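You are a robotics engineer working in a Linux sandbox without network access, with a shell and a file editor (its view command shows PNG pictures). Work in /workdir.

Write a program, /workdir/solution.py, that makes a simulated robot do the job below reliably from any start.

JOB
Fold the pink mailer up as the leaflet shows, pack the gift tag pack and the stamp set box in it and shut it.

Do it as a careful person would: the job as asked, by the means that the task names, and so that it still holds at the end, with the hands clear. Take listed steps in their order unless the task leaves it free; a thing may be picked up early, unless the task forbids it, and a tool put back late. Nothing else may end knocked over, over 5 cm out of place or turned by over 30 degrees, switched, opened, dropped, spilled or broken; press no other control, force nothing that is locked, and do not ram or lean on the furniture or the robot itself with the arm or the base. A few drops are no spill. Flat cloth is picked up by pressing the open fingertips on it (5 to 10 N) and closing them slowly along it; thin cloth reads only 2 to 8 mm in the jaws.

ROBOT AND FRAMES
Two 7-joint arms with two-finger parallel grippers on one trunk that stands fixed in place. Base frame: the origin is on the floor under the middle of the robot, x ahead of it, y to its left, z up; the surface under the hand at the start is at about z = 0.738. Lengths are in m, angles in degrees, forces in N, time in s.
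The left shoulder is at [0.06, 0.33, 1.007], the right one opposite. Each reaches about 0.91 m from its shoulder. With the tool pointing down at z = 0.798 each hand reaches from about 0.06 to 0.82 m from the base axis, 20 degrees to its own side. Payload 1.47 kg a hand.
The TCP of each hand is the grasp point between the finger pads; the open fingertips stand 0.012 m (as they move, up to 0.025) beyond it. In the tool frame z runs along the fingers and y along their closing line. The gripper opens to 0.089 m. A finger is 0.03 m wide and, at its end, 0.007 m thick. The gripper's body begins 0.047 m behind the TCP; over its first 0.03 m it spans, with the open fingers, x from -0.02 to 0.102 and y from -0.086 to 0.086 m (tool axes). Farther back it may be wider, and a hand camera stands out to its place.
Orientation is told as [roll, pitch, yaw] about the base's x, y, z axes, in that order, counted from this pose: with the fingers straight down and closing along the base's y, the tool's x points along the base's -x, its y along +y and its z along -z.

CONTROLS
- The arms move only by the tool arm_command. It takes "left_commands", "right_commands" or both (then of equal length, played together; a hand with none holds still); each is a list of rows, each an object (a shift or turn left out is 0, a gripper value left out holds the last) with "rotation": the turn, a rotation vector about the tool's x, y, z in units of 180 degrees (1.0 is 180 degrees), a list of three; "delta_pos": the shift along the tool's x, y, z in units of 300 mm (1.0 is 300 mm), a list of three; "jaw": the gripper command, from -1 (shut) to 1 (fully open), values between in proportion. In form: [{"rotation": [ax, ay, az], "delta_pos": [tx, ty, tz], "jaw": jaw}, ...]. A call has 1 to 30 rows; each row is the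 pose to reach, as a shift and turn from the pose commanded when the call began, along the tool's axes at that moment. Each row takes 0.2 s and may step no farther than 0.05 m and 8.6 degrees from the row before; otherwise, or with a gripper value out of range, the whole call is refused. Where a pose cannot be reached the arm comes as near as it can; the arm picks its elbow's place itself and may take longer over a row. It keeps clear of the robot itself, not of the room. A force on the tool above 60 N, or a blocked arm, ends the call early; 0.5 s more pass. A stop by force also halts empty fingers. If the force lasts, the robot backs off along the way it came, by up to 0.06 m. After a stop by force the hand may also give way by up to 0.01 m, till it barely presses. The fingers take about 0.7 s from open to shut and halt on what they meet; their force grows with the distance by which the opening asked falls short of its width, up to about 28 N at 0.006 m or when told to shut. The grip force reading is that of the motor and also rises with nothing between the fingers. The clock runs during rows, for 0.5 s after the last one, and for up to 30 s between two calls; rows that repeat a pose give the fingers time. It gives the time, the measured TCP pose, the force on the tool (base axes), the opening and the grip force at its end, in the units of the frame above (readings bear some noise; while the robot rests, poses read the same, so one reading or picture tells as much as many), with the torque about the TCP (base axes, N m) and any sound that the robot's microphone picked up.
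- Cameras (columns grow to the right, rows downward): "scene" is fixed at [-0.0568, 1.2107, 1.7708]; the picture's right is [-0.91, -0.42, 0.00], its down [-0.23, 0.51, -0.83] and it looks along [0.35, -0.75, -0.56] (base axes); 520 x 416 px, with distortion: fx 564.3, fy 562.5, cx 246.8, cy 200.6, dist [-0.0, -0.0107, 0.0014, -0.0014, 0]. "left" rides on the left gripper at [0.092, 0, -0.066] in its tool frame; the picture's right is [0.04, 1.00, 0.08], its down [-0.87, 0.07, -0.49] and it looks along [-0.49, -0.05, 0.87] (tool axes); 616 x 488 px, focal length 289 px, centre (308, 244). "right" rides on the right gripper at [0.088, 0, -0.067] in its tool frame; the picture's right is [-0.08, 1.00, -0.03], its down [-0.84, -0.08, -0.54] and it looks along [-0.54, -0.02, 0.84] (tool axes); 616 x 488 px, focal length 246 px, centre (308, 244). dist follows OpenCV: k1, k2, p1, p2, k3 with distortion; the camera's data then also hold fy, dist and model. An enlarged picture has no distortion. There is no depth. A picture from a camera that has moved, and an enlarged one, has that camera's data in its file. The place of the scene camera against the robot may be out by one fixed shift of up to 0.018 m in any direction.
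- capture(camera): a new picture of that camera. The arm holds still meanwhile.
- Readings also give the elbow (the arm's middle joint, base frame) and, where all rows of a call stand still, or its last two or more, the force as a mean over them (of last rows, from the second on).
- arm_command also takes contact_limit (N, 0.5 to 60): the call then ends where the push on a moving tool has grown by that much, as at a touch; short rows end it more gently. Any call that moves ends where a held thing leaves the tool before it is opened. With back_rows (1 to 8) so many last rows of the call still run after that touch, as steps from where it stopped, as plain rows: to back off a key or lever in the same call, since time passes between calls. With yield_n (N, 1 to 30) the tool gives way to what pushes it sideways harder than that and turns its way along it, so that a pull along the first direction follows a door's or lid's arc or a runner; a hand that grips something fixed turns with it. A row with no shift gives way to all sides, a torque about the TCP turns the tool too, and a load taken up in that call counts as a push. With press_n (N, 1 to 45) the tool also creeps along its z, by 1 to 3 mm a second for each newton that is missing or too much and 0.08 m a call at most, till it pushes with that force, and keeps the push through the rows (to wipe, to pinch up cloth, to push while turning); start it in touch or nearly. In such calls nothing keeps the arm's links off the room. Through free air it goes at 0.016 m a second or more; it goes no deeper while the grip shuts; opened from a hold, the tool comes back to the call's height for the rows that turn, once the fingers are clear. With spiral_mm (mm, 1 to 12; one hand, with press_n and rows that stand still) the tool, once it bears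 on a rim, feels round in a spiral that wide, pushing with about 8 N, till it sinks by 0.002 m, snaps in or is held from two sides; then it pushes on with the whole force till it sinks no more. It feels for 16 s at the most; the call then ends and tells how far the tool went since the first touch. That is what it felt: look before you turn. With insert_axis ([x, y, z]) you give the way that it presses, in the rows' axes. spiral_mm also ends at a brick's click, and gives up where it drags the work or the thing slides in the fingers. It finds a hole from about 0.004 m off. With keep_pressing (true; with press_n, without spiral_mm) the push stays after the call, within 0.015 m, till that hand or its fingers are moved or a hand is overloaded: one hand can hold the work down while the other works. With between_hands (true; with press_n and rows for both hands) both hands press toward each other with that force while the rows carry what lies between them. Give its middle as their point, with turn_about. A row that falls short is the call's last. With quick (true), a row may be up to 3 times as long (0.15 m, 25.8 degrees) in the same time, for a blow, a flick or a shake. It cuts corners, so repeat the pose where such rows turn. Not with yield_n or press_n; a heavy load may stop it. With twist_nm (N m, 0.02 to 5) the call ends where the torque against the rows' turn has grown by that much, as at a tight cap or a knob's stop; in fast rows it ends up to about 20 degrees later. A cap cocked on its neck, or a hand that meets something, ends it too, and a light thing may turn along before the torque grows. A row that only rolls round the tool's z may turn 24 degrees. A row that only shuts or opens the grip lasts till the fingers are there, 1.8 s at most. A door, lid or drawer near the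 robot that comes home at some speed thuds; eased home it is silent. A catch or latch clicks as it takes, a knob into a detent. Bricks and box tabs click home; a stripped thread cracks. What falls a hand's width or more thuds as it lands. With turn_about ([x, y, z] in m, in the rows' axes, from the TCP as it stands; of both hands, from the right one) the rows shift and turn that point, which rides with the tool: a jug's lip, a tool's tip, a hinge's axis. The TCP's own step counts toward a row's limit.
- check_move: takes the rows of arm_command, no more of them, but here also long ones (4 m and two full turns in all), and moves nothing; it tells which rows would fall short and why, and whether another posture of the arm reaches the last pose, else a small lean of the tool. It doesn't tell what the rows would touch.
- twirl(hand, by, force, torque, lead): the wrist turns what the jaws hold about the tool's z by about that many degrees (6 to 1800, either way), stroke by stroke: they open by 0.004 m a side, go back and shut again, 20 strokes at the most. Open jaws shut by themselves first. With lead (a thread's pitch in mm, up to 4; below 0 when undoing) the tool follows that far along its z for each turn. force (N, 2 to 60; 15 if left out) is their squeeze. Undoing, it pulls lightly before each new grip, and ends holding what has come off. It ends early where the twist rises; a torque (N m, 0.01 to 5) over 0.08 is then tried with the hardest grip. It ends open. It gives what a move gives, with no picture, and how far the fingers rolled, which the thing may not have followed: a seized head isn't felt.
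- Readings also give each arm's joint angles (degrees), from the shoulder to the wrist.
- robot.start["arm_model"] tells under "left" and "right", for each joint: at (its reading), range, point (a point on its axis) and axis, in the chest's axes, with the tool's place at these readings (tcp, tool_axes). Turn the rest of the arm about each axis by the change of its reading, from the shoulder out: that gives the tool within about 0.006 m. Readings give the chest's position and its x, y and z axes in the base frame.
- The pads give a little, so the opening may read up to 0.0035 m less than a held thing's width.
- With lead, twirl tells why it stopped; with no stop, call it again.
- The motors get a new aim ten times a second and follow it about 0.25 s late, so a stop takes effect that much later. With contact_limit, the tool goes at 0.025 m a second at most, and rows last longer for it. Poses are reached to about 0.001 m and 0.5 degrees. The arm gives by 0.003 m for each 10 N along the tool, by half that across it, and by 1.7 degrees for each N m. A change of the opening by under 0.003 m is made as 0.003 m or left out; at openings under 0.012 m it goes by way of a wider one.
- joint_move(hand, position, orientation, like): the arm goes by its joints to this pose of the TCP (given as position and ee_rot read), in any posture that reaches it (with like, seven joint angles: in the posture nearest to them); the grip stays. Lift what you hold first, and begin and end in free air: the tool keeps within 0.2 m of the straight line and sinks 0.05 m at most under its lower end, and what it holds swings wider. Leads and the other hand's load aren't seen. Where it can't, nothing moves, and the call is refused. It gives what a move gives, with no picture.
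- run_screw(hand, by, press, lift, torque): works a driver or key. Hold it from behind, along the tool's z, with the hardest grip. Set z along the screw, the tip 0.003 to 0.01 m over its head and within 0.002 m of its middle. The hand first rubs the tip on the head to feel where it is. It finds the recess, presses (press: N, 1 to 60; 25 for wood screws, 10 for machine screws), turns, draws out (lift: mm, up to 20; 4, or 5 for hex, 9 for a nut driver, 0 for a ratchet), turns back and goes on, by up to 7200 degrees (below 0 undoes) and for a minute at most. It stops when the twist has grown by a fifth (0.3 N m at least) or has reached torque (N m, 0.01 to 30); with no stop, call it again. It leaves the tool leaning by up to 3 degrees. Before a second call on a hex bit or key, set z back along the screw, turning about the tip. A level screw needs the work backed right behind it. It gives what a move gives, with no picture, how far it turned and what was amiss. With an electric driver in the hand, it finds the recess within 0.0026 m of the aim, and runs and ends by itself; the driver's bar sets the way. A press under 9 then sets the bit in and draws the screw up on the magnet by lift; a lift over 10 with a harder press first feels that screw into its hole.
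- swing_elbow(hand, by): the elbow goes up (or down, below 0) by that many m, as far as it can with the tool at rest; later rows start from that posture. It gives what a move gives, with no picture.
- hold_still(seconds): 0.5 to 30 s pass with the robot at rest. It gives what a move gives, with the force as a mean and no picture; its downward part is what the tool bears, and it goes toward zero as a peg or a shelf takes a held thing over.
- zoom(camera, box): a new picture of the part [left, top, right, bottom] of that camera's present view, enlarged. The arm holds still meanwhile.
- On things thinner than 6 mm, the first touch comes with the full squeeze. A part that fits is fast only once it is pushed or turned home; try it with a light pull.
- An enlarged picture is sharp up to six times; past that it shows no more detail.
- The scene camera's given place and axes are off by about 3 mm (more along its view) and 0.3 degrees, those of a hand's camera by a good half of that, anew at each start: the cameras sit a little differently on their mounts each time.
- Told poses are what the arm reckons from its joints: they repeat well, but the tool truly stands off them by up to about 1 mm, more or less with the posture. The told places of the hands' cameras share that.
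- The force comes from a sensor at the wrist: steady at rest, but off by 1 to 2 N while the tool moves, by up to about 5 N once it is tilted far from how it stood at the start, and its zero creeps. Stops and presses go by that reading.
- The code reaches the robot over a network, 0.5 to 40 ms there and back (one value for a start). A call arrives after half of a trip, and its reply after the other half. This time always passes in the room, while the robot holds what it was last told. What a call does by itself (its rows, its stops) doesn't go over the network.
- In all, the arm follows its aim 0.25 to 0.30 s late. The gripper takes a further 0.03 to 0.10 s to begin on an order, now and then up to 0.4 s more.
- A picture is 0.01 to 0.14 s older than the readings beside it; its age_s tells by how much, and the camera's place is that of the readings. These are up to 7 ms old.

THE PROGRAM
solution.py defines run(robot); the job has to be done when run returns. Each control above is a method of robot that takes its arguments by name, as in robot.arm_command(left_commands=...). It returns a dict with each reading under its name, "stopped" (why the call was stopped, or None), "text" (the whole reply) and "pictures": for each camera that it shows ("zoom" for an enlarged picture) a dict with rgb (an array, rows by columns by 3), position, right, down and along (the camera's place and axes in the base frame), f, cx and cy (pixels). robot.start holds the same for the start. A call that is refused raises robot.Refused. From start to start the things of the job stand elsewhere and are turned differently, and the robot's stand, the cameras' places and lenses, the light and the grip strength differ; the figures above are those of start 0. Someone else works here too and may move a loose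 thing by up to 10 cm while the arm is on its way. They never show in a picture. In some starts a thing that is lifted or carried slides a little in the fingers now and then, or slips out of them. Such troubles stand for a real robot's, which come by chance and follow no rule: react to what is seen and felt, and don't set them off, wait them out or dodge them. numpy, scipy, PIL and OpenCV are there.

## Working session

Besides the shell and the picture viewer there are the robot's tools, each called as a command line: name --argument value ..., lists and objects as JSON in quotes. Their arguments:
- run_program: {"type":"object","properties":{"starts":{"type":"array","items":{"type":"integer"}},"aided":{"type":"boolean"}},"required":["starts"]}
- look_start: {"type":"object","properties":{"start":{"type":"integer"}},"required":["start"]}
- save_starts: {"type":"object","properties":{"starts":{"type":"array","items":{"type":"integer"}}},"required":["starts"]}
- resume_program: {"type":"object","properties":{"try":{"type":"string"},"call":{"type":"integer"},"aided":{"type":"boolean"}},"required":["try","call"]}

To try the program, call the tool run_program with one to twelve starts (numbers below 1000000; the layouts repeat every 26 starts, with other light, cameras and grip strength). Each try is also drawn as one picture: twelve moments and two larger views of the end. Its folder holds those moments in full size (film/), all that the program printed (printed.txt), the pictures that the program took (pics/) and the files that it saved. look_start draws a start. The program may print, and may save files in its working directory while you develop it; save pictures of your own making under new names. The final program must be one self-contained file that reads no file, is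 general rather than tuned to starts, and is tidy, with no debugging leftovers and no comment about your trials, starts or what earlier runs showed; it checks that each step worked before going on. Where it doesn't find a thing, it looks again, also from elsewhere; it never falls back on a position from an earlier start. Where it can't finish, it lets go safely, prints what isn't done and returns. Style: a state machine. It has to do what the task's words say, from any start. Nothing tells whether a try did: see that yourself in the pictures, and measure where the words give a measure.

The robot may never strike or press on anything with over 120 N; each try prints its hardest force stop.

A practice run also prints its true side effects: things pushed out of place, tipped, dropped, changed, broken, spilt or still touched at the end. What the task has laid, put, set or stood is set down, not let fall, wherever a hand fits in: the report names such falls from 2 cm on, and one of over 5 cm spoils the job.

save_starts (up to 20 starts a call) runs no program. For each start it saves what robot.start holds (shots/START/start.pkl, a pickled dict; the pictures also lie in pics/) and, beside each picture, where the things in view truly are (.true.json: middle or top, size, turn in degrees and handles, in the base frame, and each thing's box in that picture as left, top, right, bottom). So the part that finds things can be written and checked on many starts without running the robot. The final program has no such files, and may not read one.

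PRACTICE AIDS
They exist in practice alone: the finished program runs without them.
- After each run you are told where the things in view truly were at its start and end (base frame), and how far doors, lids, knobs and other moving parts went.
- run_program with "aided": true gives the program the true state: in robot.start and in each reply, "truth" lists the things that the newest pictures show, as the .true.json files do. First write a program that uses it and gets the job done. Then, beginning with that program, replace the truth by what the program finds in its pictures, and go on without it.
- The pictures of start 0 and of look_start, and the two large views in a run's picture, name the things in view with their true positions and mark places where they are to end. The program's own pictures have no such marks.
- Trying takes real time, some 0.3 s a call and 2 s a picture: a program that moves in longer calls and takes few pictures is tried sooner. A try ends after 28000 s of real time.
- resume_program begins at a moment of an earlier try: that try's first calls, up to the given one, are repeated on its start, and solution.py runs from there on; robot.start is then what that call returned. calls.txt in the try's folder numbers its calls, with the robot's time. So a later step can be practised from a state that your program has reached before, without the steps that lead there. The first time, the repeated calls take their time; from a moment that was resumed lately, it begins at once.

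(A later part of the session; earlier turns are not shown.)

View /workdir/pics/m.png

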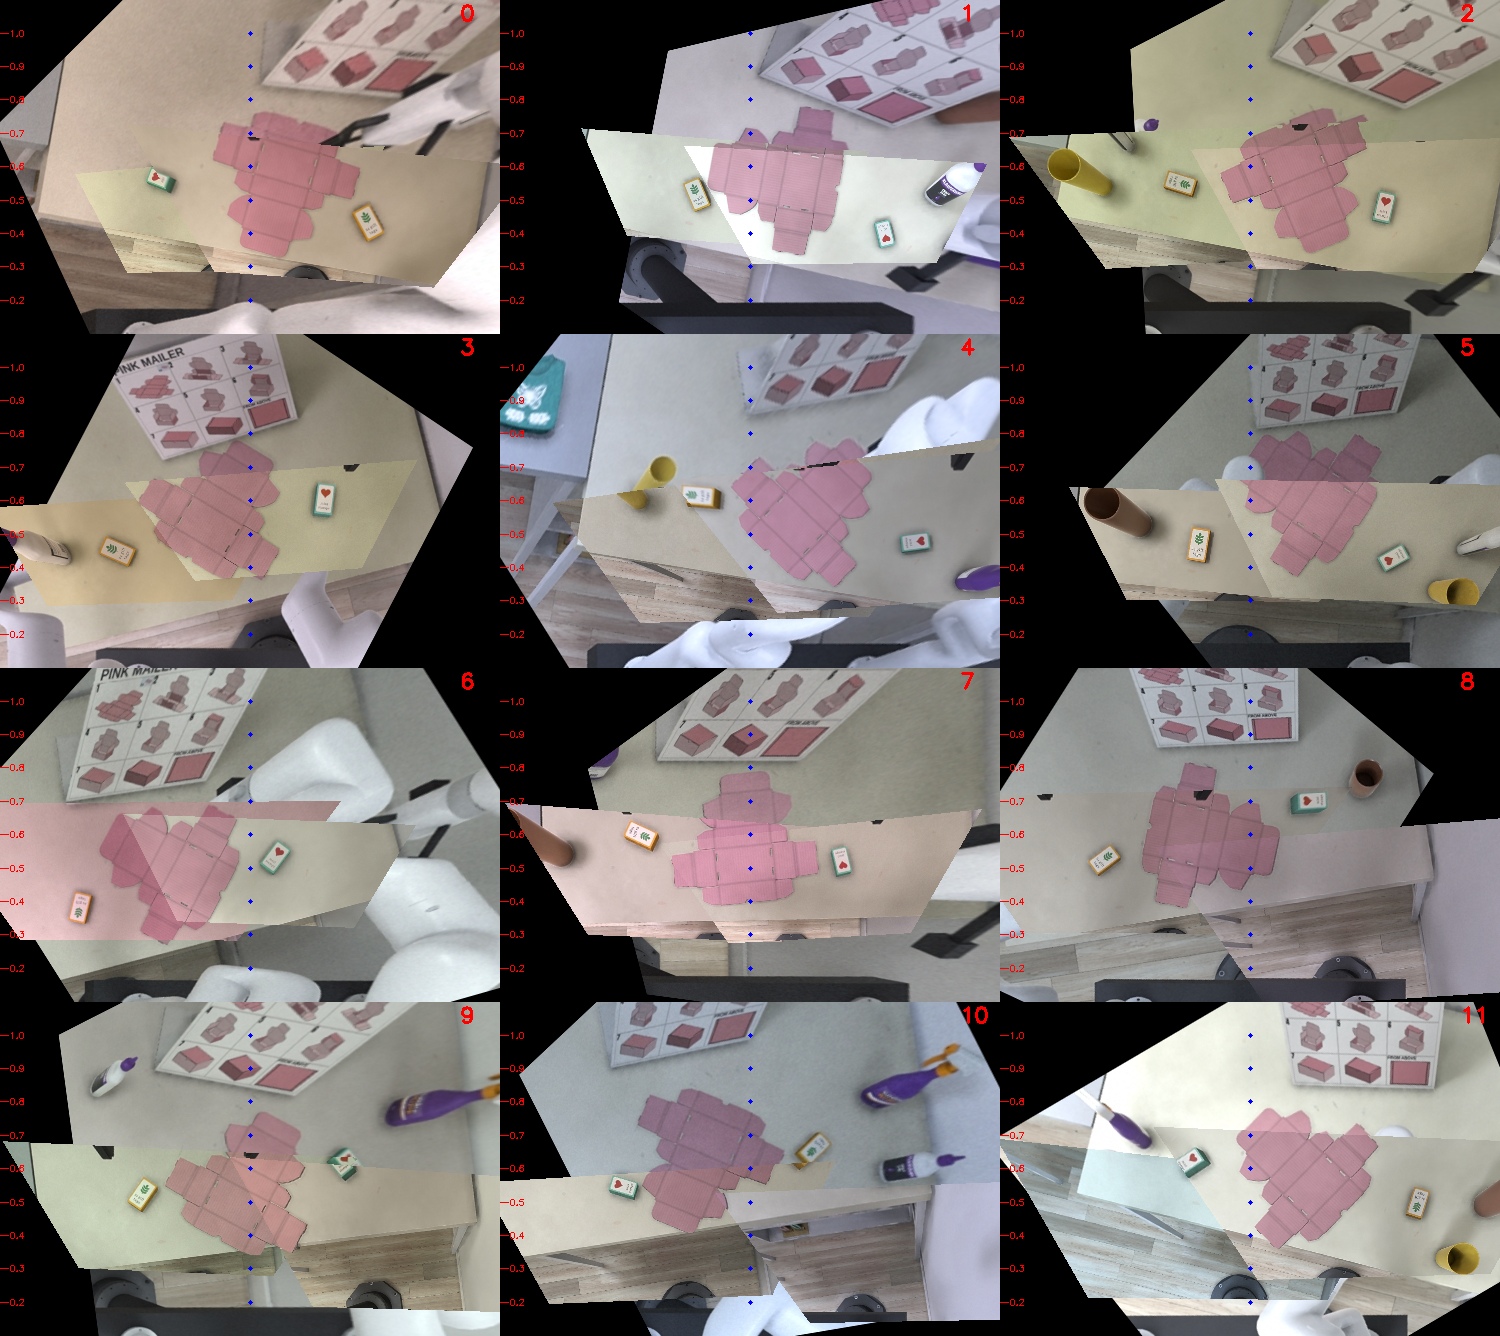

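```bash
cd /workdir && ls && wc -l src/*.py && cat mk.sh
```

```text
lg.sh
log.txt
ls1.py
ls2.py
lsim.py
mk.sh
mont.py
old
ortho.py
outline.py
pics
rec.py
replay.py
runs
series.py
shots
show.py
solution.py
src
start0
   26 src/dev.py
   47 src/head.py
  135 src/job1.py
   83 src/job2.py
  169 src/motion.py
    6 src/r1.py
   22 src/r2.py
    8 src/r3.py
   35 src/shim.py
   11 src/x.py
   16 src/xp.py
   25 src/xp2.py
   31 src/xp3.py
  614 total
#!/bin/bash
# mk.sh "files" [try call]
cd /workdir; cat $1 src/shim.py > solution.py
if [ -n "$2" ]; then echo "RESUME = ('$2', $3)" >> solution.py; else echo "RESUME = (None, 0)" >> solution.py; fi
python3 -c "import ast;ast.parse(open('solution.py').read())"
```

```bash
cd /workdir && cat src/head.py src/motion.py src/dev.py src/shim.py
```

```text
"""Fold the pink mailer, pack the gift tag pack and the stamp set box in it, and shut it.

Lengths are in mm and angles in degrees, except at the robot's interface.  The mailer's frame lies under
the middle of its floor: v points from the lid to the front wall, u to the right of that, z up.
"""
import math
import re

import cv2
import numpy as np
from scipy.spatial.transform import Rotation

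HANDS = ('left', 'right')
OTHER = {'left': 'right', 'right': 'left'}
SIDE = {'left': -1, 'right': 1}
X, Y, Z = np.eye(3)


def sin(angle):
    return np.sin(np.radians(angle))


def cos(angle):
    return np.cos(np.radians(angle))


def wrap(angle, period=360):
    return (angle + period / 2) % period - period / 2


def bearing(vector):
    return math.degrees(math.atan2(vector[1], vector[0]))


def rotation(vector):
    """Matrix of a rotation vector given in degrees."""
    return cv2.Rodrigues(np.radians(np.asarray(vector, float)))[0]


def rotation_vector(matrix):
    return np.degrees(Rotation.from_matrix(matrix).as_rotvec())


class Trouble(Exception):
    """A step did not work out."""


# ---------------------------------------------------------------- moving the hands

DOWN = np.diag([-1.0, 1.0, -1.0])
FULL_JAW = 88.8
GIVE = 0.25                     # mm that the arm yields for each newton


def finger_reach(jaw):
    """How far the fingertips stand beyond the TCP at this opening."""
    return np.interp(jaw, [0, 15, 30, 45, 60, 75, FULL_JAW], [24, 24.7, 24.5, 23.2, 20.8, 17, 12])


class Pose:
    """A hand's pose, told by a point at its fingertips.

    yaw counts on past a half turn, so that blends stay in the wrist's range; lean is a level rotation vector.
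    spot names the point: (x, y, finger) is that far from the tip of finger 1 or -1, or from midway for 0.
    """

    def __init__(self, point, yaw, lean=(0, 0), jaw=0.0, spot=(0, 0, 0)):
        self.values = np.r_[point, yaw, lean, jaw, spot].astype(float)
        self.point, self.yaw, self.lean, self.jaw, self.spot = self.values[:3], yaw, self.values[4:6], jaw, spot
        self.axes = rotation([*lean, 0]) @ rotation(Z * yaw) @ DOWN
        self.tcp = self.point - self.axes @ [spot[0], spot[1] + spot[2] * jaw / 2, finger_reach(jaw)]

    @classmethod
    def of_axes(cls, point, axes, near_yaw, jaw, spot=(0, 0, 0)):
        turn = axes @ DOWN
        hinge = np.cross(Z, turn[:, 2])
        lean = hinge / max(np.linalg.norm(hinge), 1e-9) * math.degrees(math.atan2(np.linalg.norm(hinge), turn[2, 2]))
        yaw = bearing((rotation(-lean) @ turn)[:, 0])
        return cls(point, near_yaw + wrap(yaw - near_yaw), lean[:2], jaw, spot)

    def blend(self, other, share):
        values = self.values + (other.values - self.values) * share
        return Pose(values[:3], values[3], values[4:6], values[6], values[7:])

    def but(self, shift=0, jaw=None):
        return Pose(self.point + shift, self.yaw, self.lean, self.jaw if jaw is None else jaw, self.spot)

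    def swung(self, pivot, turn):
        """This pose turned about a point by a rotation vector."""
        turn = rotation(turn)
        return Pose.of_axes(pivot + turn @ (self.point - pivot), turn @ self.axes, self.yaw, self.jaw, self.spot)


class Frame:
    """A level frame on the table; heading is the bearing of its v axis."""

    def __init__(self, origin, heading):
        self.origin, self.heading = np.array(origin, float), heading
        self.axes = rotation(Z * (heading - 90))

    def to_base(self, point):
        return self.origin + np.asarray(point) @ self.axes.T

    def from_base(self, point):
        return (np.asarray(point) - self.origin) @ self.axes

    def turned(self, angle):
        return Frame(self.origin, wrap(self.heading + angle))

    def pose(self, hand, u, v, z, spin, out=0, near=0, jaw=0, spot=(0, 0, 0)):
        """A pose that mirrors with the hand: u counts toward that hand's side.

        The camera sticks out toward the robot at spin 0, toward the other hand at 90 and away from the robot
        at 180.  The hand leans to its own side by out and toward the robot by near.
        """
        side = SIDE[hand]
        yaw = self.heading - side * spin
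        lean = rotation(self.axes[:, 0] * near) @ rotation(self.axes[:, 1] * side * out)
        return Pose.of_axes(self.to_base([side * u, v, z]), lean @ rotation(Z * yaw) @ DOWN, yaw, jaw,
                            (spot[0], -side * spot[1], -side * spot[2]))


class Hands:
    """Turns paths of poses into rows for arm_command and keeps track of the commanded poses."""

    def __init__(self, robot):
        self.robot, self.reply, self.heard = robot, robot.start, ''
        self.pose, self.aim = {}, {}
        for hand in HANDS:
            spin = 360 if self.reply[f'{hand}_joint angles'][6] > 0 else 0
            self.take_measured(hand, -SIDE[hand] * spin, self.opening(hand))

    def measured(self, hand):
        axes = Rotation.from_euler('xyz', self.reply[f'{hand}_ee_rot'], degrees=True).as_matrix() @ DOWN
        return np.array(self.reply[f'{hand}_position']) * 1000, axes

    def force(self, hand):
        return np.array(self.reply[f'{hand}_wrist_force'])

    def opening(self, hand):
        return self.reply[f'{hand}_grip_width'] * 1000

    def take_measured(self, hand, near_yaw, jaw):
        tcp, axes = self.measured(hand)
        self.pose[hand] = Pose.of_axes(tcp + axes[:, 2] * finger_reach(jaw), axes, near_yaw, jaw)
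        self.aim[hand] = tcp - GIVE * self.force(hand), axes

    def wait(self, seconds):
        self.reply = self.robot.hold_still(seconds=seconds)
        self.heard += self.reply['text']

    def steps(self, paths, stride, swing):
        """Cuts the paths, which are played together, into steps of at most stride mm and swing degrees."""
        steps, last = [], {hand: self.pose[hand] for hand in paths}
        for index in range(max(map(len, paths.values()))):
            goal = {hand: path[min(index, len(path) - 1)] for hand, path in paths.items()}
            count = 1
            for hand in paths:
                fine = [last[hand].blend(goal[hand], share) for share in np.linspace(0, 1, 9)]
                for a, b in zip(fine, fine[1:]):
                    need = max(np.linalg.norm(b.tcp - a.tcp) / stride, abs(b.jaw - a.jaw) / 20,
                               np.linalg.norm(rotation_vector(a.axes.T @ b.axes)) / swing)
                    count = max(count, math.ceil(8 * need - 0.01))
            steps += [{hand: last[hand].blend(goal[hand], (i + 1) / count) for hand in paths} for i in range(count)]
            last = goal
        return steps

    def row(self, hand, pose):
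        tcp, axes = self.aim[hand]
        return {'delta_pos': ((pose.tcp - tcp) @ axes / 300).tolist(),
                'rotation': (rotation_vector(axes.T @ pose.axes) / 180).tolist(),
                'jaw': float(np.clip(2 * pose.jaw / FULL_JAW - 1, -1, 1))}

    def move(self, paths, stride=30, swing=8, holding=False, **options):
        """Plays {hand: poses}.  Returns False where the touch asked for with contact_limit ended it."""
        steps = self.steps(paths, stride, swing)
        while steps:
            batch = steps[:30]
            rows = {f'{hand}_commands': [self.row(hand, step[hand]) for step in batch] for hand in paths}
            self.reply = self.robot.arm_command(**rows, **options)
            self.heard += self.reply['text']
            stopped = self.reply['stopped'] or ''
            row = re.search(r'row (\d+)', stopped)
            done = int(row.group(1)) if row else len(batch)
            for hand, goal in batch[done - 1].items():
                tcp, axes = self.measured(hand)
                if stopped or 'press_n' in options:
                    self.take_measured(hand, goal.yaw, goal.jaw)
                elif np.linalg.norm(tcp - goal.tcp) > 8 + 2 * GIVE * np.linalg.norm(self.force(hand)):
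                    self.take_measured(hand, goal.yaw, goal.jaw)
                    raise Trouble(f'the {hand} hand fell short of its place')
                else:
                    self.pose[hand], self.aim[hand] = goal, (goal.tcp, goal.axes)
                    off = max(np.linalg.norm(tcp - goal.tcp), 2 * np.linalg.norm(rotation_vector(axes.T @ goal.axes)))
                    if off > 1 and np.linalg.norm(self.force(hand)) < 4:
                        self.aim[hand] = tcp, axes
            if 'as much as was asked' in stopped:
                return False
            if stopped and (holding or 'left the tool' not in stopped):
                raise Trouble(stopped)
            if stopped:
                steps = self.steps({hand: [step[hand] for step in steps[done - 1:]] for hand in paths}, stride, swing)
            else:
                steps = steps[done:]
        return True

    def travel(self, paths):
        """A fast move through free air."""
        self.move(paths, stride=80, swing=22, quick=True)

    def press(self, hand, pose, force):
        """Sets the fingertips down at this pose and leaves them pressing."""
        self.move({hand: [pose.but(Z * 2)]})
        self.move({hand: [pose] * 3}, press_n=force, keep_pressing=True)


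# ---- development only
_log = open('log.txt', 'w')
def log(*a): print(*a, file=_log, flush=True)
np.set_printoptions(precision=1, suppress=True, linewidth=200)
def truth(r): return {t['name'].replace('pink mailer ', '').replace('left', 'R').replace('right', 'left').replace('R', 'right'): t for t in r.get('truth', [])}
def short(n): return ''.join(w[0] for w in n.split()) if ' ' in n else n
_seen = {}
def angles(r, full=False):
    t = truth(r); m = t.get('pink mailer'); out = []
    if m: out.append('M(%.0f %.0f %.0f) %.0f t%d' % (*np.array(m['centre']) * 1000, wrap(m['yaw'] - 90), m['tilt']))
    for k, v in sorted(t.items()):
        if 'now' in v and (abs(v['now'] - _seen.get(k, 0)) > 1.4 or full):
            _seen[k] = v['now']; out.append(f"{short(k)}={v['now']:.0f}")
    return ' '.join(out)
def st(job, tag, full=False):
    H = job.hands; s = f"#{CALL[0]} {H.reply['time_s']:.0f}s {tag}"
    for h in HANDS:
        A = Frame([0, 0, 0], wrap(job.frame.heading, 180)).axes; F = H.force(h) @ A; e = (H.measured(h)[0] - H.pose[h].tcp) @ A
        if np.linalg.norm(F) > 1.5 or np.linalg.norm(e) > 2: s += ' %s:F(%.0f %.0f %.0f)e(%.0f %.0f %.0f)' % (h[0].upper(), *F, *e)
        if abs(H.opening(h) - H.pose[h].jaw) > 3.5: s += ' %s:w%.1f' % (h[0].upper(), H.opening(h))
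    extra = [l[:150] for l in H.reply['text'].split('\n') if l and not l.startswith(('left_', 'right_', 'chest', 'time_s', 'left joints', 'right joints'))]
    log(s, angles(TRUTH[0] or H.reply, full), *extra)
    if HOOK: HOOK[0](tag)
HOOK = []; CALL = [0]; TRUTH = [{}]



# ---- development only: record replies, replay them up to a resumed call
import pickle as _pk, os as _os, time as _time
class _Shim:
    def __init__(self, robot, old, upto):
        self._r = robot; self.Refused = robot.Refused; self._old = []; self._n = 0
        self._f = open('rec.pkl', 'wb')
        if old:
            with open(f'/workdir/runs/{old}/rec.pkl', 'rb') as f:
                self._old = [_pk.load(f) for _ in range(upto + 1)]
        self.start = self._old.pop(0)[1] if old else robot.start
        self._put('start', self.start)
    def _put(self, name, r): _pk.dump((name, r), self._f); self._f.flush()
    def __getattr__(self, name):
        def call(**kw):
            self._n += 1; CALL[0] = self._n
            if self._old:
                n, r = self._old.pop(0)
                assert n == name, f'replay differs at call {self._n}: {n} vs {name}'
                if not self._old: log('=== RESUMED')
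            else:
                try: r = getattr(self._r, name)(**kw)
                except self.Refused as e: r = str(e)
            self._put(name, r)
            if isinstance(r, str): raise self.Refused(r)
            if 'truth' in r: TRUTH[0] = r
            return r
        return call
_run = run
def run(robot):
    t0 = _time.time()
    try: _run(_Shim(robot, *RESUME))
    except Exception as e:
        import traceback; log('EXC', repr(e), [f'{f.name}:{f.lineno}' for f in traceback.extract_tb(e.__traceback__)])
    finally: log('real time %.0f' % (_time.time() - t0))
```

```bash
cd /workdir && cat src/job1.py src/job2.py
```

```text
class Job:
    def __init__(self, robot):
        self.robot, self.hands = robot, Hands(robot)
        self.angles = {}
        m = truth(robot.start)['pink mailer']
        self.table = m['centre'][2] * 1000 - 1.7
        self.look()
        self.first = 'left' if self.frame.origin[1] < 30 else 'right'

    def look(self):
        t = truth(TRUTH[0] or self.hands.reply); m = t['pink mailer']
        self.frame = Frame([m['centre'][0] * 1000, m['centre'][1] * 1000, self.table], wrap(m['yaw'] - 90))
        self.angles.update({k: v['now'] for k, v in t.items() if 'now' in v})

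    def go(self, hand, *poses, **options):
        return self.hands.move({hand: list(poses)}, **options)

    def parked(self, hand, spin, jaw=0):
        return Frame(self.frame.origin, 0).pose(hand, 220, 0, 170, spin, jaw=jaw)

    def on_front_wall(self, hand, angle, jaw, height=28, out=20, frame=None):
        return (frame or self.frame).pose(hand, 38, 54 + height * cos(angle), 1.5 + height * sin(angle), 270, out=out, near=angle - 90, jaw=jaw)

    def grip_front_wall(self, hand, **how):
        angle = self.angles['front wall']
        self.hands.travel({hand: [self.on_front_wall(hand, angle, 40, 100, **how)] * 2})
        self.go(hand, self.on_front_wall(hand, angle, 40, **how), *[self.on_front_wall(hand, angle, 0, **how)] * 2)
        st(self, 'gripped')

    def leave_front_wall(self, hand, **how):
        self.go(hand, self.on_front_wall(hand, 86, 0, **how), *[self.on_front_wall(hand, 86, 40, **how)] * 2, self.on_front_wall(hand, 86, 40, 100, **how))
        st(self, 'left')

    def slide(self, middle, turn):
        start = self.frame.to_base([0, -25, 0])
        def poses(share, z):
            frame = Frame(start + (middle - start) * share, turn * (share - 0.5))
            return {hand: frame.pose(hand, 110, 0, z, 180) for hand in HANDS}
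        path = lambda *stops: {hand: [poses(*stop)[hand] for stop in stops] for hand in HANDS}
        self.hands.travel(path((0, 30), (0, 30)))
        self.hands.move(path((0, 3)))
        self.hands.move(path((0, 3), (0, 3), (0, 3), *[(share, 3) for share in np.linspace(0, 1, 7)]), stride=15, press_n=10); st(self, 'slid')
        self.hands.move(path((1, 40)))
        self.look()

    def crease(self, hand, arc):
        def reached():
            tcp, axes = self.hands.measured(hand)
            return 180 - math.degrees(math.asin(((tcp + axes @ [15, 0, 24])[2] - self.table - 2.8) / 50))
        for depth in (2, 4, 5, 6, 7, 8, 9, 10):
            self.go(hand, arc(min(reached() + 5, 152)).but(-Z * depth)); st(self, 'crease %.0f' % reached())
            if reached() > 149 or np.linalg.norm(self.hands.force(hand)) > 32:
                break
        self.hands.wait(7); st(self, 'held %.0f' % reached())
        self.go(hand, arc(reached()), arc(130), stride=8)

    def fold_front_wall(self):
        pusher, holder = self.first, OTHER[self.first]
        tip = lambda v, z, near=50: self.frame.turned(180).pose(pusher, 25, v, z, 180, near=near, spot=(15, 0, 0))
        def arc(angle):
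            radius = np.interp(angle, [30, 60], [53, 50])
            return tip(-54 - radius * cos(angle), 1.5 + radius * sin(angle), np.interp(angle, [80, 125], [50, 26]))
        hold = lambda z: self.frame.turned(180).pose(holder, 22, 42, z, 180, near=-14, jaw=65, spot=(14, 0, 0))
        self.hands.travel({pusher: [tip(-140, 70)], holder: [hold(40)]})
        self.hands.press(holder, hold(3), 18); st(self, 'press')
        self.look()
        self.go(pusher, tip(-128, -10), *map(arc, range(-10, 135, 14)), stride=20); st(self, 'folded')
        self.crease(pusher, arc)
        self.go(pusher, arc(115), arc(95), arc(76), tip(-100, 90)); st(self, 'released')
        self.go(holder, hold(110))

    def turn_round(self, edge):
        pusher, holder = self.first, OTHER[self.first]
        self.look()
        self.hands.travel({pusher: [self.parked(pusher, 180).but(Y * -SIDE[pusher] * 80)]})
        heading = wrap(self.frame.heading + 180) + 180 * SIDE[holder]
        self.frame = Frame(self.frame.origin, heading)
        self.grip_front_wall(holder, out=0)
        def about(depth, heading):
            frame = Frame(edge.to_base([0, depth, 0]), heading)
            return Frame(frame.to_base([0, 45, 0]), heading)
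        frames = [about(175, h) for h in np.linspace(heading, edge.heading, 24)] + [about(193, edge.heading)]
        self.go(holder, *[self.on_front_wall(holder, 100, 0, out=0, frame=f) for f in frames], swing=8.5); st(self, 'turned')
        self.frame = frames[-1]
        self.go(holder, self.on_front_wall(holder, 95, 50, out=0), self.on_front_wall(holder, 95, 50, 100, out=10)); st(self, 'left')

    def fold_back_wall(self):
        pusher, holder = self.first, OTHER[self.first]
        self.look()
        tip = lambda v, z, u=-30, near=50: self.frame.pose(pusher, u, v, z, 180, near=near, spot=(15, 0, 0))
        def arc(angle):
            radius = np.interp(angle, [20, 50, 82, 92, 105, 115, 125], [210, 195, 185, 150, 100, 70, 50])
            return tip(-54 - radius * cos(angle), 1.5 + radius * sin(angle), np.interp(angle, [90, 115], [-30, -50]), np.interp(angle, [100, 130], [50, 26]))
        side = lambda z, u=164: self.frame.pose(holder, u, 8, z, 270, out=35, jaw=55, spot=(15, 0, 0))
        self.hands.travel({pusher: [tip(-240, 90, 150), tip(-295, 50)], holder: [side(90), side(30)]})
        self.hands.press(holder, side(3), 22); st(self, 'press side')
        self.look()
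        self.go(pusher, tip(-287, -10), arc(-3), *map(arc, range(8, 83, 8)), stride=30); st(self, 'upright')
        self.go(pusher, *map(arc, (82, 92, 105, 115, 125, 130)), stride=20); st(self, 'folded')
        self.crease(pusher, arc)
        self.go(pusher, tip(-38, 46, -50), tip(-58, 48, -50), tip(-100, 48, -50), tip(-115, 50, 170)); st(self, 'released')
        self.go(holder, side(100, 185))

    def fold_ears(self, pusher):
        holder = OTHER[pusher]
        self.look()
        self.hands.travel({pusher: [self.parked(pusher, 180)], holder: [self.parked(holder, 270, 40)]})
        self.robot.capture(camera='scene'); self.look(); st(self, 'looked', True)
        self.grip_front_wall(holder)
        self.look()
        tip = lambda u, v, z=24: self.frame.pose(pusher, u, v, z, 180, out=55)
        self.frame = Frame([500, 20, self.table], 0)
        self.go(holder, self.on_front_wall(holder, 88, 0)); self.look()
        for s in (-1, 1):
            self.go(pusher, tip(165, 0, 40), tip(165, s * 88), tip(118, s * 88), tip(118, s * 70), tip(110, s * 45), tip(93, s * 23), tip(75, s * 9), tip(60, s * 13), tip(55, s * 21)); st(self, 'ear folded')
            self.hands.wait(2)
            self.go(pusher, tip(60, s * 13), tip(110, s * 13))
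        self.go(pusher, tip(160, 0, 40)); st(self, 'ears done')

    def roll_side_wall(self, pusher):
        holder = OTHER[pusher]
        self.look()
        tip = lambda u, z, out=45, jaw=0, v=4: self.frame.pose(pusher, u, v, z, 180, out=out, near=-5, jaw=jaw, spot=(0, 0, 1))
        self.hands.move({holder: [self.on_front_wall(holder, 88, 0).swung(self.frame.to_base([SIDE[holder] * 89, 0, 0]), self.frame.axes[:, 1] * SIDE[holder] * 9)], pusher: [tip(238, 50), tip(238, 9)]}); st(self, 'lifted')
        self.go(pusher, tip(196, 9)); st(self, 'under')
        arc = lambda a, **k: tip(88.3 + 106 * cos(a), 1.5 + 106 * sin(a), **k)
        self.hands.move({holder: [self.on_front_wall(holder, 89, 0)], pusher: [arc(12), arc(20)]}); st(self, 'lowered')
        self.go(pusher, arc(32), arc(45), arc(60), arc(75, out=40, jaw=25), arc(88, out=35, jaw=50)); st(self, 'upright')
        self.go(pusher, tip(71, 104, 33, 54), tip(55, 92, 30, 54), tip(44, 72, 26, 54)); st(self, 'level')
        self.go(pusher, tip(42, 57, 18, 52), tip(48, 41, 9, 43), stride=10); st(self, 'down')
        self.go(pusher, tip(54, 34, 4, 37), tip(61, 29, 0, 30), stride=8); st(self, 'nearly')
        self.go(pusher, tip(67, 29, 0, 23), tip(73, 30, 0, 17), tip(77, 30, 0, 13)); st(self, 'closer')
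        self.go(pusher, *[tip(85, 30, 0, 0)] * 2); st(self, 'pinched', True)
        self.go(pusher, *[tip(70, 30, 0, 30)] * 2, tip(70, 85, 0, 30), tip(190, 120, 0, 30)); st(self, 'side done')


class Job(Job):
    def raise_back_wall(self, pusher):
        tip = lambda u, v: self.frame.pose(pusher, u, v, 125, 180, out=55)
        self.go(pusher, tip(160, -115), tip(112, -115), tip(112, -58), tip(112, -58), tip(112, -58), tip(112, -80), tip(170, -80)); st(self, 'lid pushed')

    def roll2(self, pusher):
        holder = OTHER[pusher]
        self.look()
        tip = lambda u, z, out=45, jaw=0, v=4: self.frame.pose(pusher, u, v, z, 180, out=out, near=-5, jaw=jaw, spot=(0, 0, 1))
        arc = lambda a, r=106, **k: tip(88.3 + r * cos(a), 1.5 + r * sin(a), **k)
        self.hands.move({holder: [self.on_front_wall(holder, 88, 0).swung(self.frame.to_base([SIDE[holder] * 89, 0, 0]), self.frame.axes[:, 1] * SIDE[holder] * 9)], pusher: [tip(238, 50), tip(238, 9)]}); st(self, 'lifted')
        self.go(pusher, tip(196, 9))
        self.hands.move({holder: [self.on_front_wall(holder, 89, 0)], pusher: [arc(12), arc(20)]}); st(self, 'lowered')
        self.go(pusher, arc(32), arc(45), arc(60, 100), arc(75, 98, out=42, jaw=25), arc(88, 96, out=40, jaw=50), tip(74, 94, 36, 54), tip(60, 82, 30, 54), tip(52, 66, 24, 54)); st(self, 'level')
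        self.go(pusher, tip(50, 53, 16, 50), tip(48, 40, 7, 46), tip(48, 27, -3, 45), tip(55.6, 20, -8, 40.4), tip(63.4, 16, -8, 32.5), stride=8); st(self, 'down')
        self.go(pusher, tip(79.5, 18.2, -8, 16), tip(79.5, 18.2, -8, 16), stride=2.5); st(self, 'g')
        self.go(pusher, tip(79.5, 14, -8, 16), *[tip(82, 13, -8, 12)] * 2); st(self, 'i')
        self.go(pusher, *[tip(70, 16, 0, 30)] * 2, tip(70, 80, 0, 30), tip(85, 80, 0, 0)); st(self, 'side done')
        self.hands.press(pusher, tip(85, 66, 0, 0), 15); st(self, 'pressed')
        self.go(pusher, tip(85, 100, 0, 0))

    def pack(self, hand, name, u=31):
        self.hands.travel({h: [self.parked(h, 180, 80)] for h in HANDS})
        self.robot.capture(camera='scene'); self.look()
        t = truth(self.robot.start)[name]; size = np.array(t['size']) * (1000 if t['size'][0] < 1 else 1); log(t)
        long = t['yaw'] + (90 if size[1] > size[0] else 0)
        width, length = sorted(size[:2])
        item = Frame([t['centre'][0] * 1000, t['centre'][1] * 1000, self.table], wrap(long, 180))
        at = lambda z, jaw: item.pose(hand, 0, 0, z, 180, near=-5, jaw=jaw)
        self.hands.travel({hand: [at(80, 80)] * 2})
        self.go(hand, at(15, 80), *[at(8, width - 4)] * 3); st(self, 'gripped')
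        put = lambda z, jaw: self.frame.pose(hand, 58 - width / 2, length / 2 - 49, z, 180, out=-6, near=-9, jaw=jaw)
        self.go(hand, at(100, width - 4), put(100, width - 4).but(self.frame.axes[:, 1] * 15), put(85, width - 4), put(28, width - 4)); st(self, 'above')
        self.go(hand, put(8, width - 4), stride=3, contact_limit=4); st(self, 'down')
        here = self.hands.pose[hand].but(Z, jaw=width + 4)
        self.go(hand, *[here] * 3, put(110, width + 4)); st(self, 'packed')
        log(self.frame.from_base(np.array(truth(self.hands.reply).get(name, t)['centre']) * 1000))

    def fold_tuck(self, pusher, most=115):
        self.look()
        def on_tuck(angle, u=44, jaw=0):
            return self.frame.pose(pusher, u, -58, 178 + u * .36, 90, out=70, jaw=jaw).swung(self.frame.to_base([0, -58, 166.5]), self.frame.axes[:, 0] * -angle)
        self.hands.travel({pusher: [on_tuck(0, 170, 70)] * 2})
        self.go(pusher, on_tuck(0, jaw=70), *[on_tuck(0)] * 3); st(self, 'tuck gripped')
        self.go(pusher, *map(on_tuck, np.linspace(0, most, 12))); st(self, 'tuck folded')
        self.go(pusher, *map(on_tuck, np.linspace(most, most * .55, 5)), *[on_tuck(most * .55, jaw=40)] * 2, on_tuck(most * .55, 150, 40)); st(self, 'tuck free')

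    def fold_wing(self, pusher):
        tip = lambda u, v, jaw=0: self.frame.pose(pusher, u, v - 56, 118, 90, out=90, jaw=jaw, spot=(0, 0, -1))
        self.hands.travel({pusher: [tip(160, -40)]})
        self.go(pusher, tip(112, -40), tip(112, -5), tip(107, 14, 25), tip(95, 28, 50), tip(77, 34, 60)); st(self, 'wing up')
        self.go(pusher, tip(55, 27, 50), tip(45, 18, 30), *[tip(45, 11, 13)] * 2); st(self, 'wing pinched')
        self.hands.wait(3)
        self.go(pusher, tip(50, 25, 45), tip(75, 30, 50), tip(120, 30, 50)); st(self, 'wing done')

    def shut(self, pusher):
        holder = OTHER[pusher]
        self.look()
        def behind(u, v, z):
            return Frame(self.frame.to_base([SIDE[holder] * u, v, 0]), self.frame.heading - SIDE[holder] * 24).pose(holder, 0, 0, z, 180, out=55, spot=(15.5, 0, 0))
        self.hands.travel({holder: [self.parked(holder, 200), behind(190, -90, 120), behind(120, -90, 60)], pusher: [self.parked(pusher, 200).but(Z * 60)]})
        self.go(holder, behind(0, -80, 35), behind(0, -57, 35)); st(self, 'behind')
        def cage(lid, tuck, near=0, lift=0, d=30, jaw=None):
            a = lid + tuck
            v = 104.6 * sin(lid) + d * sin(a) - 1.5 * cos(a)
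            z = 104.6 * cos(lid) + d * cos(a) + 1.5 * sin(a)
            jaw = jaw or (v * cos(lid) - z * sin(lid) + 1.5) / cos(lid + near)
            return self.frame.pose(pusher, 0, v - 54, z + 62.3 + lift, 270, near=near, jaw=jaw, spot=(0, 0, 1))
        self.hands.travel({pusher: [cage(0, 60, lift=40, jaw=65)] * 2})
        self.go(pusher, cage(-2, 60, jaw=65), cage(3, 85, jaw=65), cage(10, 105, jaw=55), cage(12, 107), stride=15); st(self, 'caged')
        self.go(pusher, cage(20, 112), cage(32, 118), cage(45, 121, -5), stride=15); st(self, 'half')
        self.go(pusher, cage(58, 121, -10), stride=15); st(self, 'over')
        self.go(pusher, cage(68, 115, -12), stride=10); st(self, 'entered')
        top = lambda v, z, jaw=75: self.frame.pose(pusher, 0, v, z, 270, near=10, jaw=jaw, spot=(0, 0, -1))
        self.go(pusher, top(-14, 73), stride=10); st(self, 'in')
        self.go(pusher, top(-12, 65), stride=10); st(self, 'down')
        self.hands.press(pusher, top(-12, 63), 10); st(self, 'pressed', True)
        self.hands.wait(8); st(self, 'held')
        self.go(pusher, top(-12, 70)); st(self, 'up')
        self.go(pusher, top(-12, 80)); st(self, 'up')
        self.go(pusher, top(-12, 140)); st(self, 'shut', True)
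        self.hands.wait(8); st(self, 'later')
```

```bash
cd /workdir && cat src/r1.py src/r2.py src/r3.py src/xp3.py
```

```text
def run(robot):
    J = Job(robot); H = J.hands
    H.travel({h: [J.parked(h, 180)] for h in HANDS}); robot.capture(camera='scene'); st(J, 'parked', True)
    J.slide(np.array([455, 16, J.table]), -5)
    J.fold_front_wall(); J.turn_round(Frame([335, 25, J.table], 0)); J.fold_back_wall()
    J.fold_ears('left'); J.leave_front_wall('right'); J.fold_ears('right'); J.roll_side_wall('right')
class Stop(Exception): pass
def peek(J, hand, point, half=60, cam=None):
    pic = J.robot.capture(camera=cam or hand)['pictures'][cam or hand]
    d = point / 1000 - np.array(pic['position']); z = d @ pic['along']
    c = pic['f'] * (d @ pic['right']) / z + pic['cx']; r = pic['f'] * (d @ pic['down']) / z + pic['cy']; k = pic['f'] * half / 1000 / z
    h, w = pic['rgb'].shape[:2]
    J.robot.zoom(camera=cam or hand, box=[max(0, int(c - k * 1.25)), max(0, int(r - k)), min(w, int(c + k * 1.25)), min(h, int(r + k))])
def prefix(robot, until, nth=1):
    J = Job(robot); H = J.hands; n = [0]
    def hook(tag):
        if tag == until:
            n[0] += 1
            if n[0] == nth: raise Stop
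    HOOK.append(hook)
    try:
        H.travel({h: [J.parked(h, 180)] for h in HANDS}); robot.capture(camera='scene'); st(J, 'parked', True)
        J.slide(np.array([455, 16, J.table]), -5)
        J.fold_front_wall(); J.turn_round(Frame([335, 25, J.table], 0)); J.fold_back_wall()
        J.fold_ears('left'); J.leave_front_wall('right'); J.fold_ears('right'); J.roll_side_wall('right')
    except Stop: pass
    HOOK.clear()
    return J, H
def rest(J):
    H = J.hands
    J.pack('left', 'gift tag pack'); J.pack('right', 'stamp set box')
    H.travel({'right': [J.parked('right', 150)], 'left': [J.parked('left', 270, 40)]})
    J.look(); J.grip_front_wall('left'); J.fold_tuck('right'); J.fold_wing('right'); J.leave_front_wall('left')
    H.travel({'left': [J.parked('left', 150)], 'right': [J.parked('right', 270, 40)]})
    J.grip_front_wall('right'); J.fold_wing('left'); J.leave_front_wall('right')
    J.shut('left')
def run(robot):
    J, H = prefix(robot, 'ears done', 2); pusher = 'right'; holder = 'left'; self = J
    tip = lambda u, v, z=24: self.frame.pose(pusher, u, v, z, 180, out=55)
    self.go(pusher, tip(160, -115, 125), tip(112, -115, 125), tip(112, -58, 125)); st(self, 'lid pushed', True)
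    self.hands.wait(1)
    self.go(pusher, tip(112, -80, 125), tip(170, -80, 125)); st(self, 'lid free')
    self.look()
    tip = lambda u, z, out=45, jaw=0, v=4: J.frame.pose(pusher, u, v, z, 180, out=out, near=-5, jaw=jaw, spot=(0, 0, 1))
    arc = lambda a, r=106, **k: tip(88.3 + r * cos(a), 1.5 + r * sin(a), **k)
    self.hands.move({holder: [self.on_front_wall(holder, 88, 0).swung(self.frame.to_base([SIDE[holder] * 89, 0, 0]), self.frame.axes[:, 1] * SIDE[holder] * 9)], pusher: [tip(238, 50), tip(238, 9)]}); st(self, 'lifted')
    self.go(pusher, tip(196, 9)); st(self, 'under')
    self.hands.move({holder: [self.on_front_wall(holder, 89, 0)], pusher: [arc(12), arc(20)]}); st(self, 'lowered')
    self.go(pusher, arc(32), arc(45), arc(60, 100), arc(75, 98, out=42, jaw=25), arc(88, 96, out=40, jaw=50)); st(self, 'upright')
    self.go(pusher, tip(74, 94, 36, 54), tip(60, 82, 30, 54), tip(52, 66, 24, 54)); st(self, 'level')
    self.go(pusher, tip(50, 53, 16, 50), tip(52, 41, 9, 41), stride=10); st(self, 'down')
    self.go(pusher, tip(56, 34, 4, 35), stride=8); st(self, 'd')
    self.go(pusher, tip(48, 27, -3, 45), tip(55.6, 20, -8, 40.4), stride=8); st(self, 'nearly')
    self.go(pusher, tip(63.4, 16, -8, 32.5)); st(self, 'e')
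    self.go(pusher, tip(69, 16.7, -8, 27)); st(self, 'f')
    self.go(pusher, tip(74, 17.4, -8, 21.5)); st(self, 'f2')
    self.go(pusher, tip(79.5, 18.2, -8, 16)); st(self, 'g')
    self.go(pusher, tip(79.5, 14, -8, 16)); st(self, 'h')
    self.go(pusher, *[tip(82, 14, -8, 12)] * 2); st(self, 'i')
    self.go(pusher, *[tip(85, 14, 0, 0)] * 2); st(self, 'pinched', True)
    J.go(pusher, *[tip(70, 16, 0, 30)] * 2, tip(70, 85, 0, 30)); st(J, 'side done', True)
    self.go(pusher, tip(85, 80, 0, 0))
    self.hands.press(pusher, tip(85, 66, 0, 0), 15); st(self, 'pressed')
    self.go(pusher, tip(85, 100, 0, 0)); st(self, 'up')
    J.leave_front_wall('left')
    H.travel({'left': [J.parked('left', 180)], 'right': [J.parked('right', 270, 40)]})
    J.look(); J.grip_front_wall('right'); J.roll2('left'); J.leave_front_wall('right')
```

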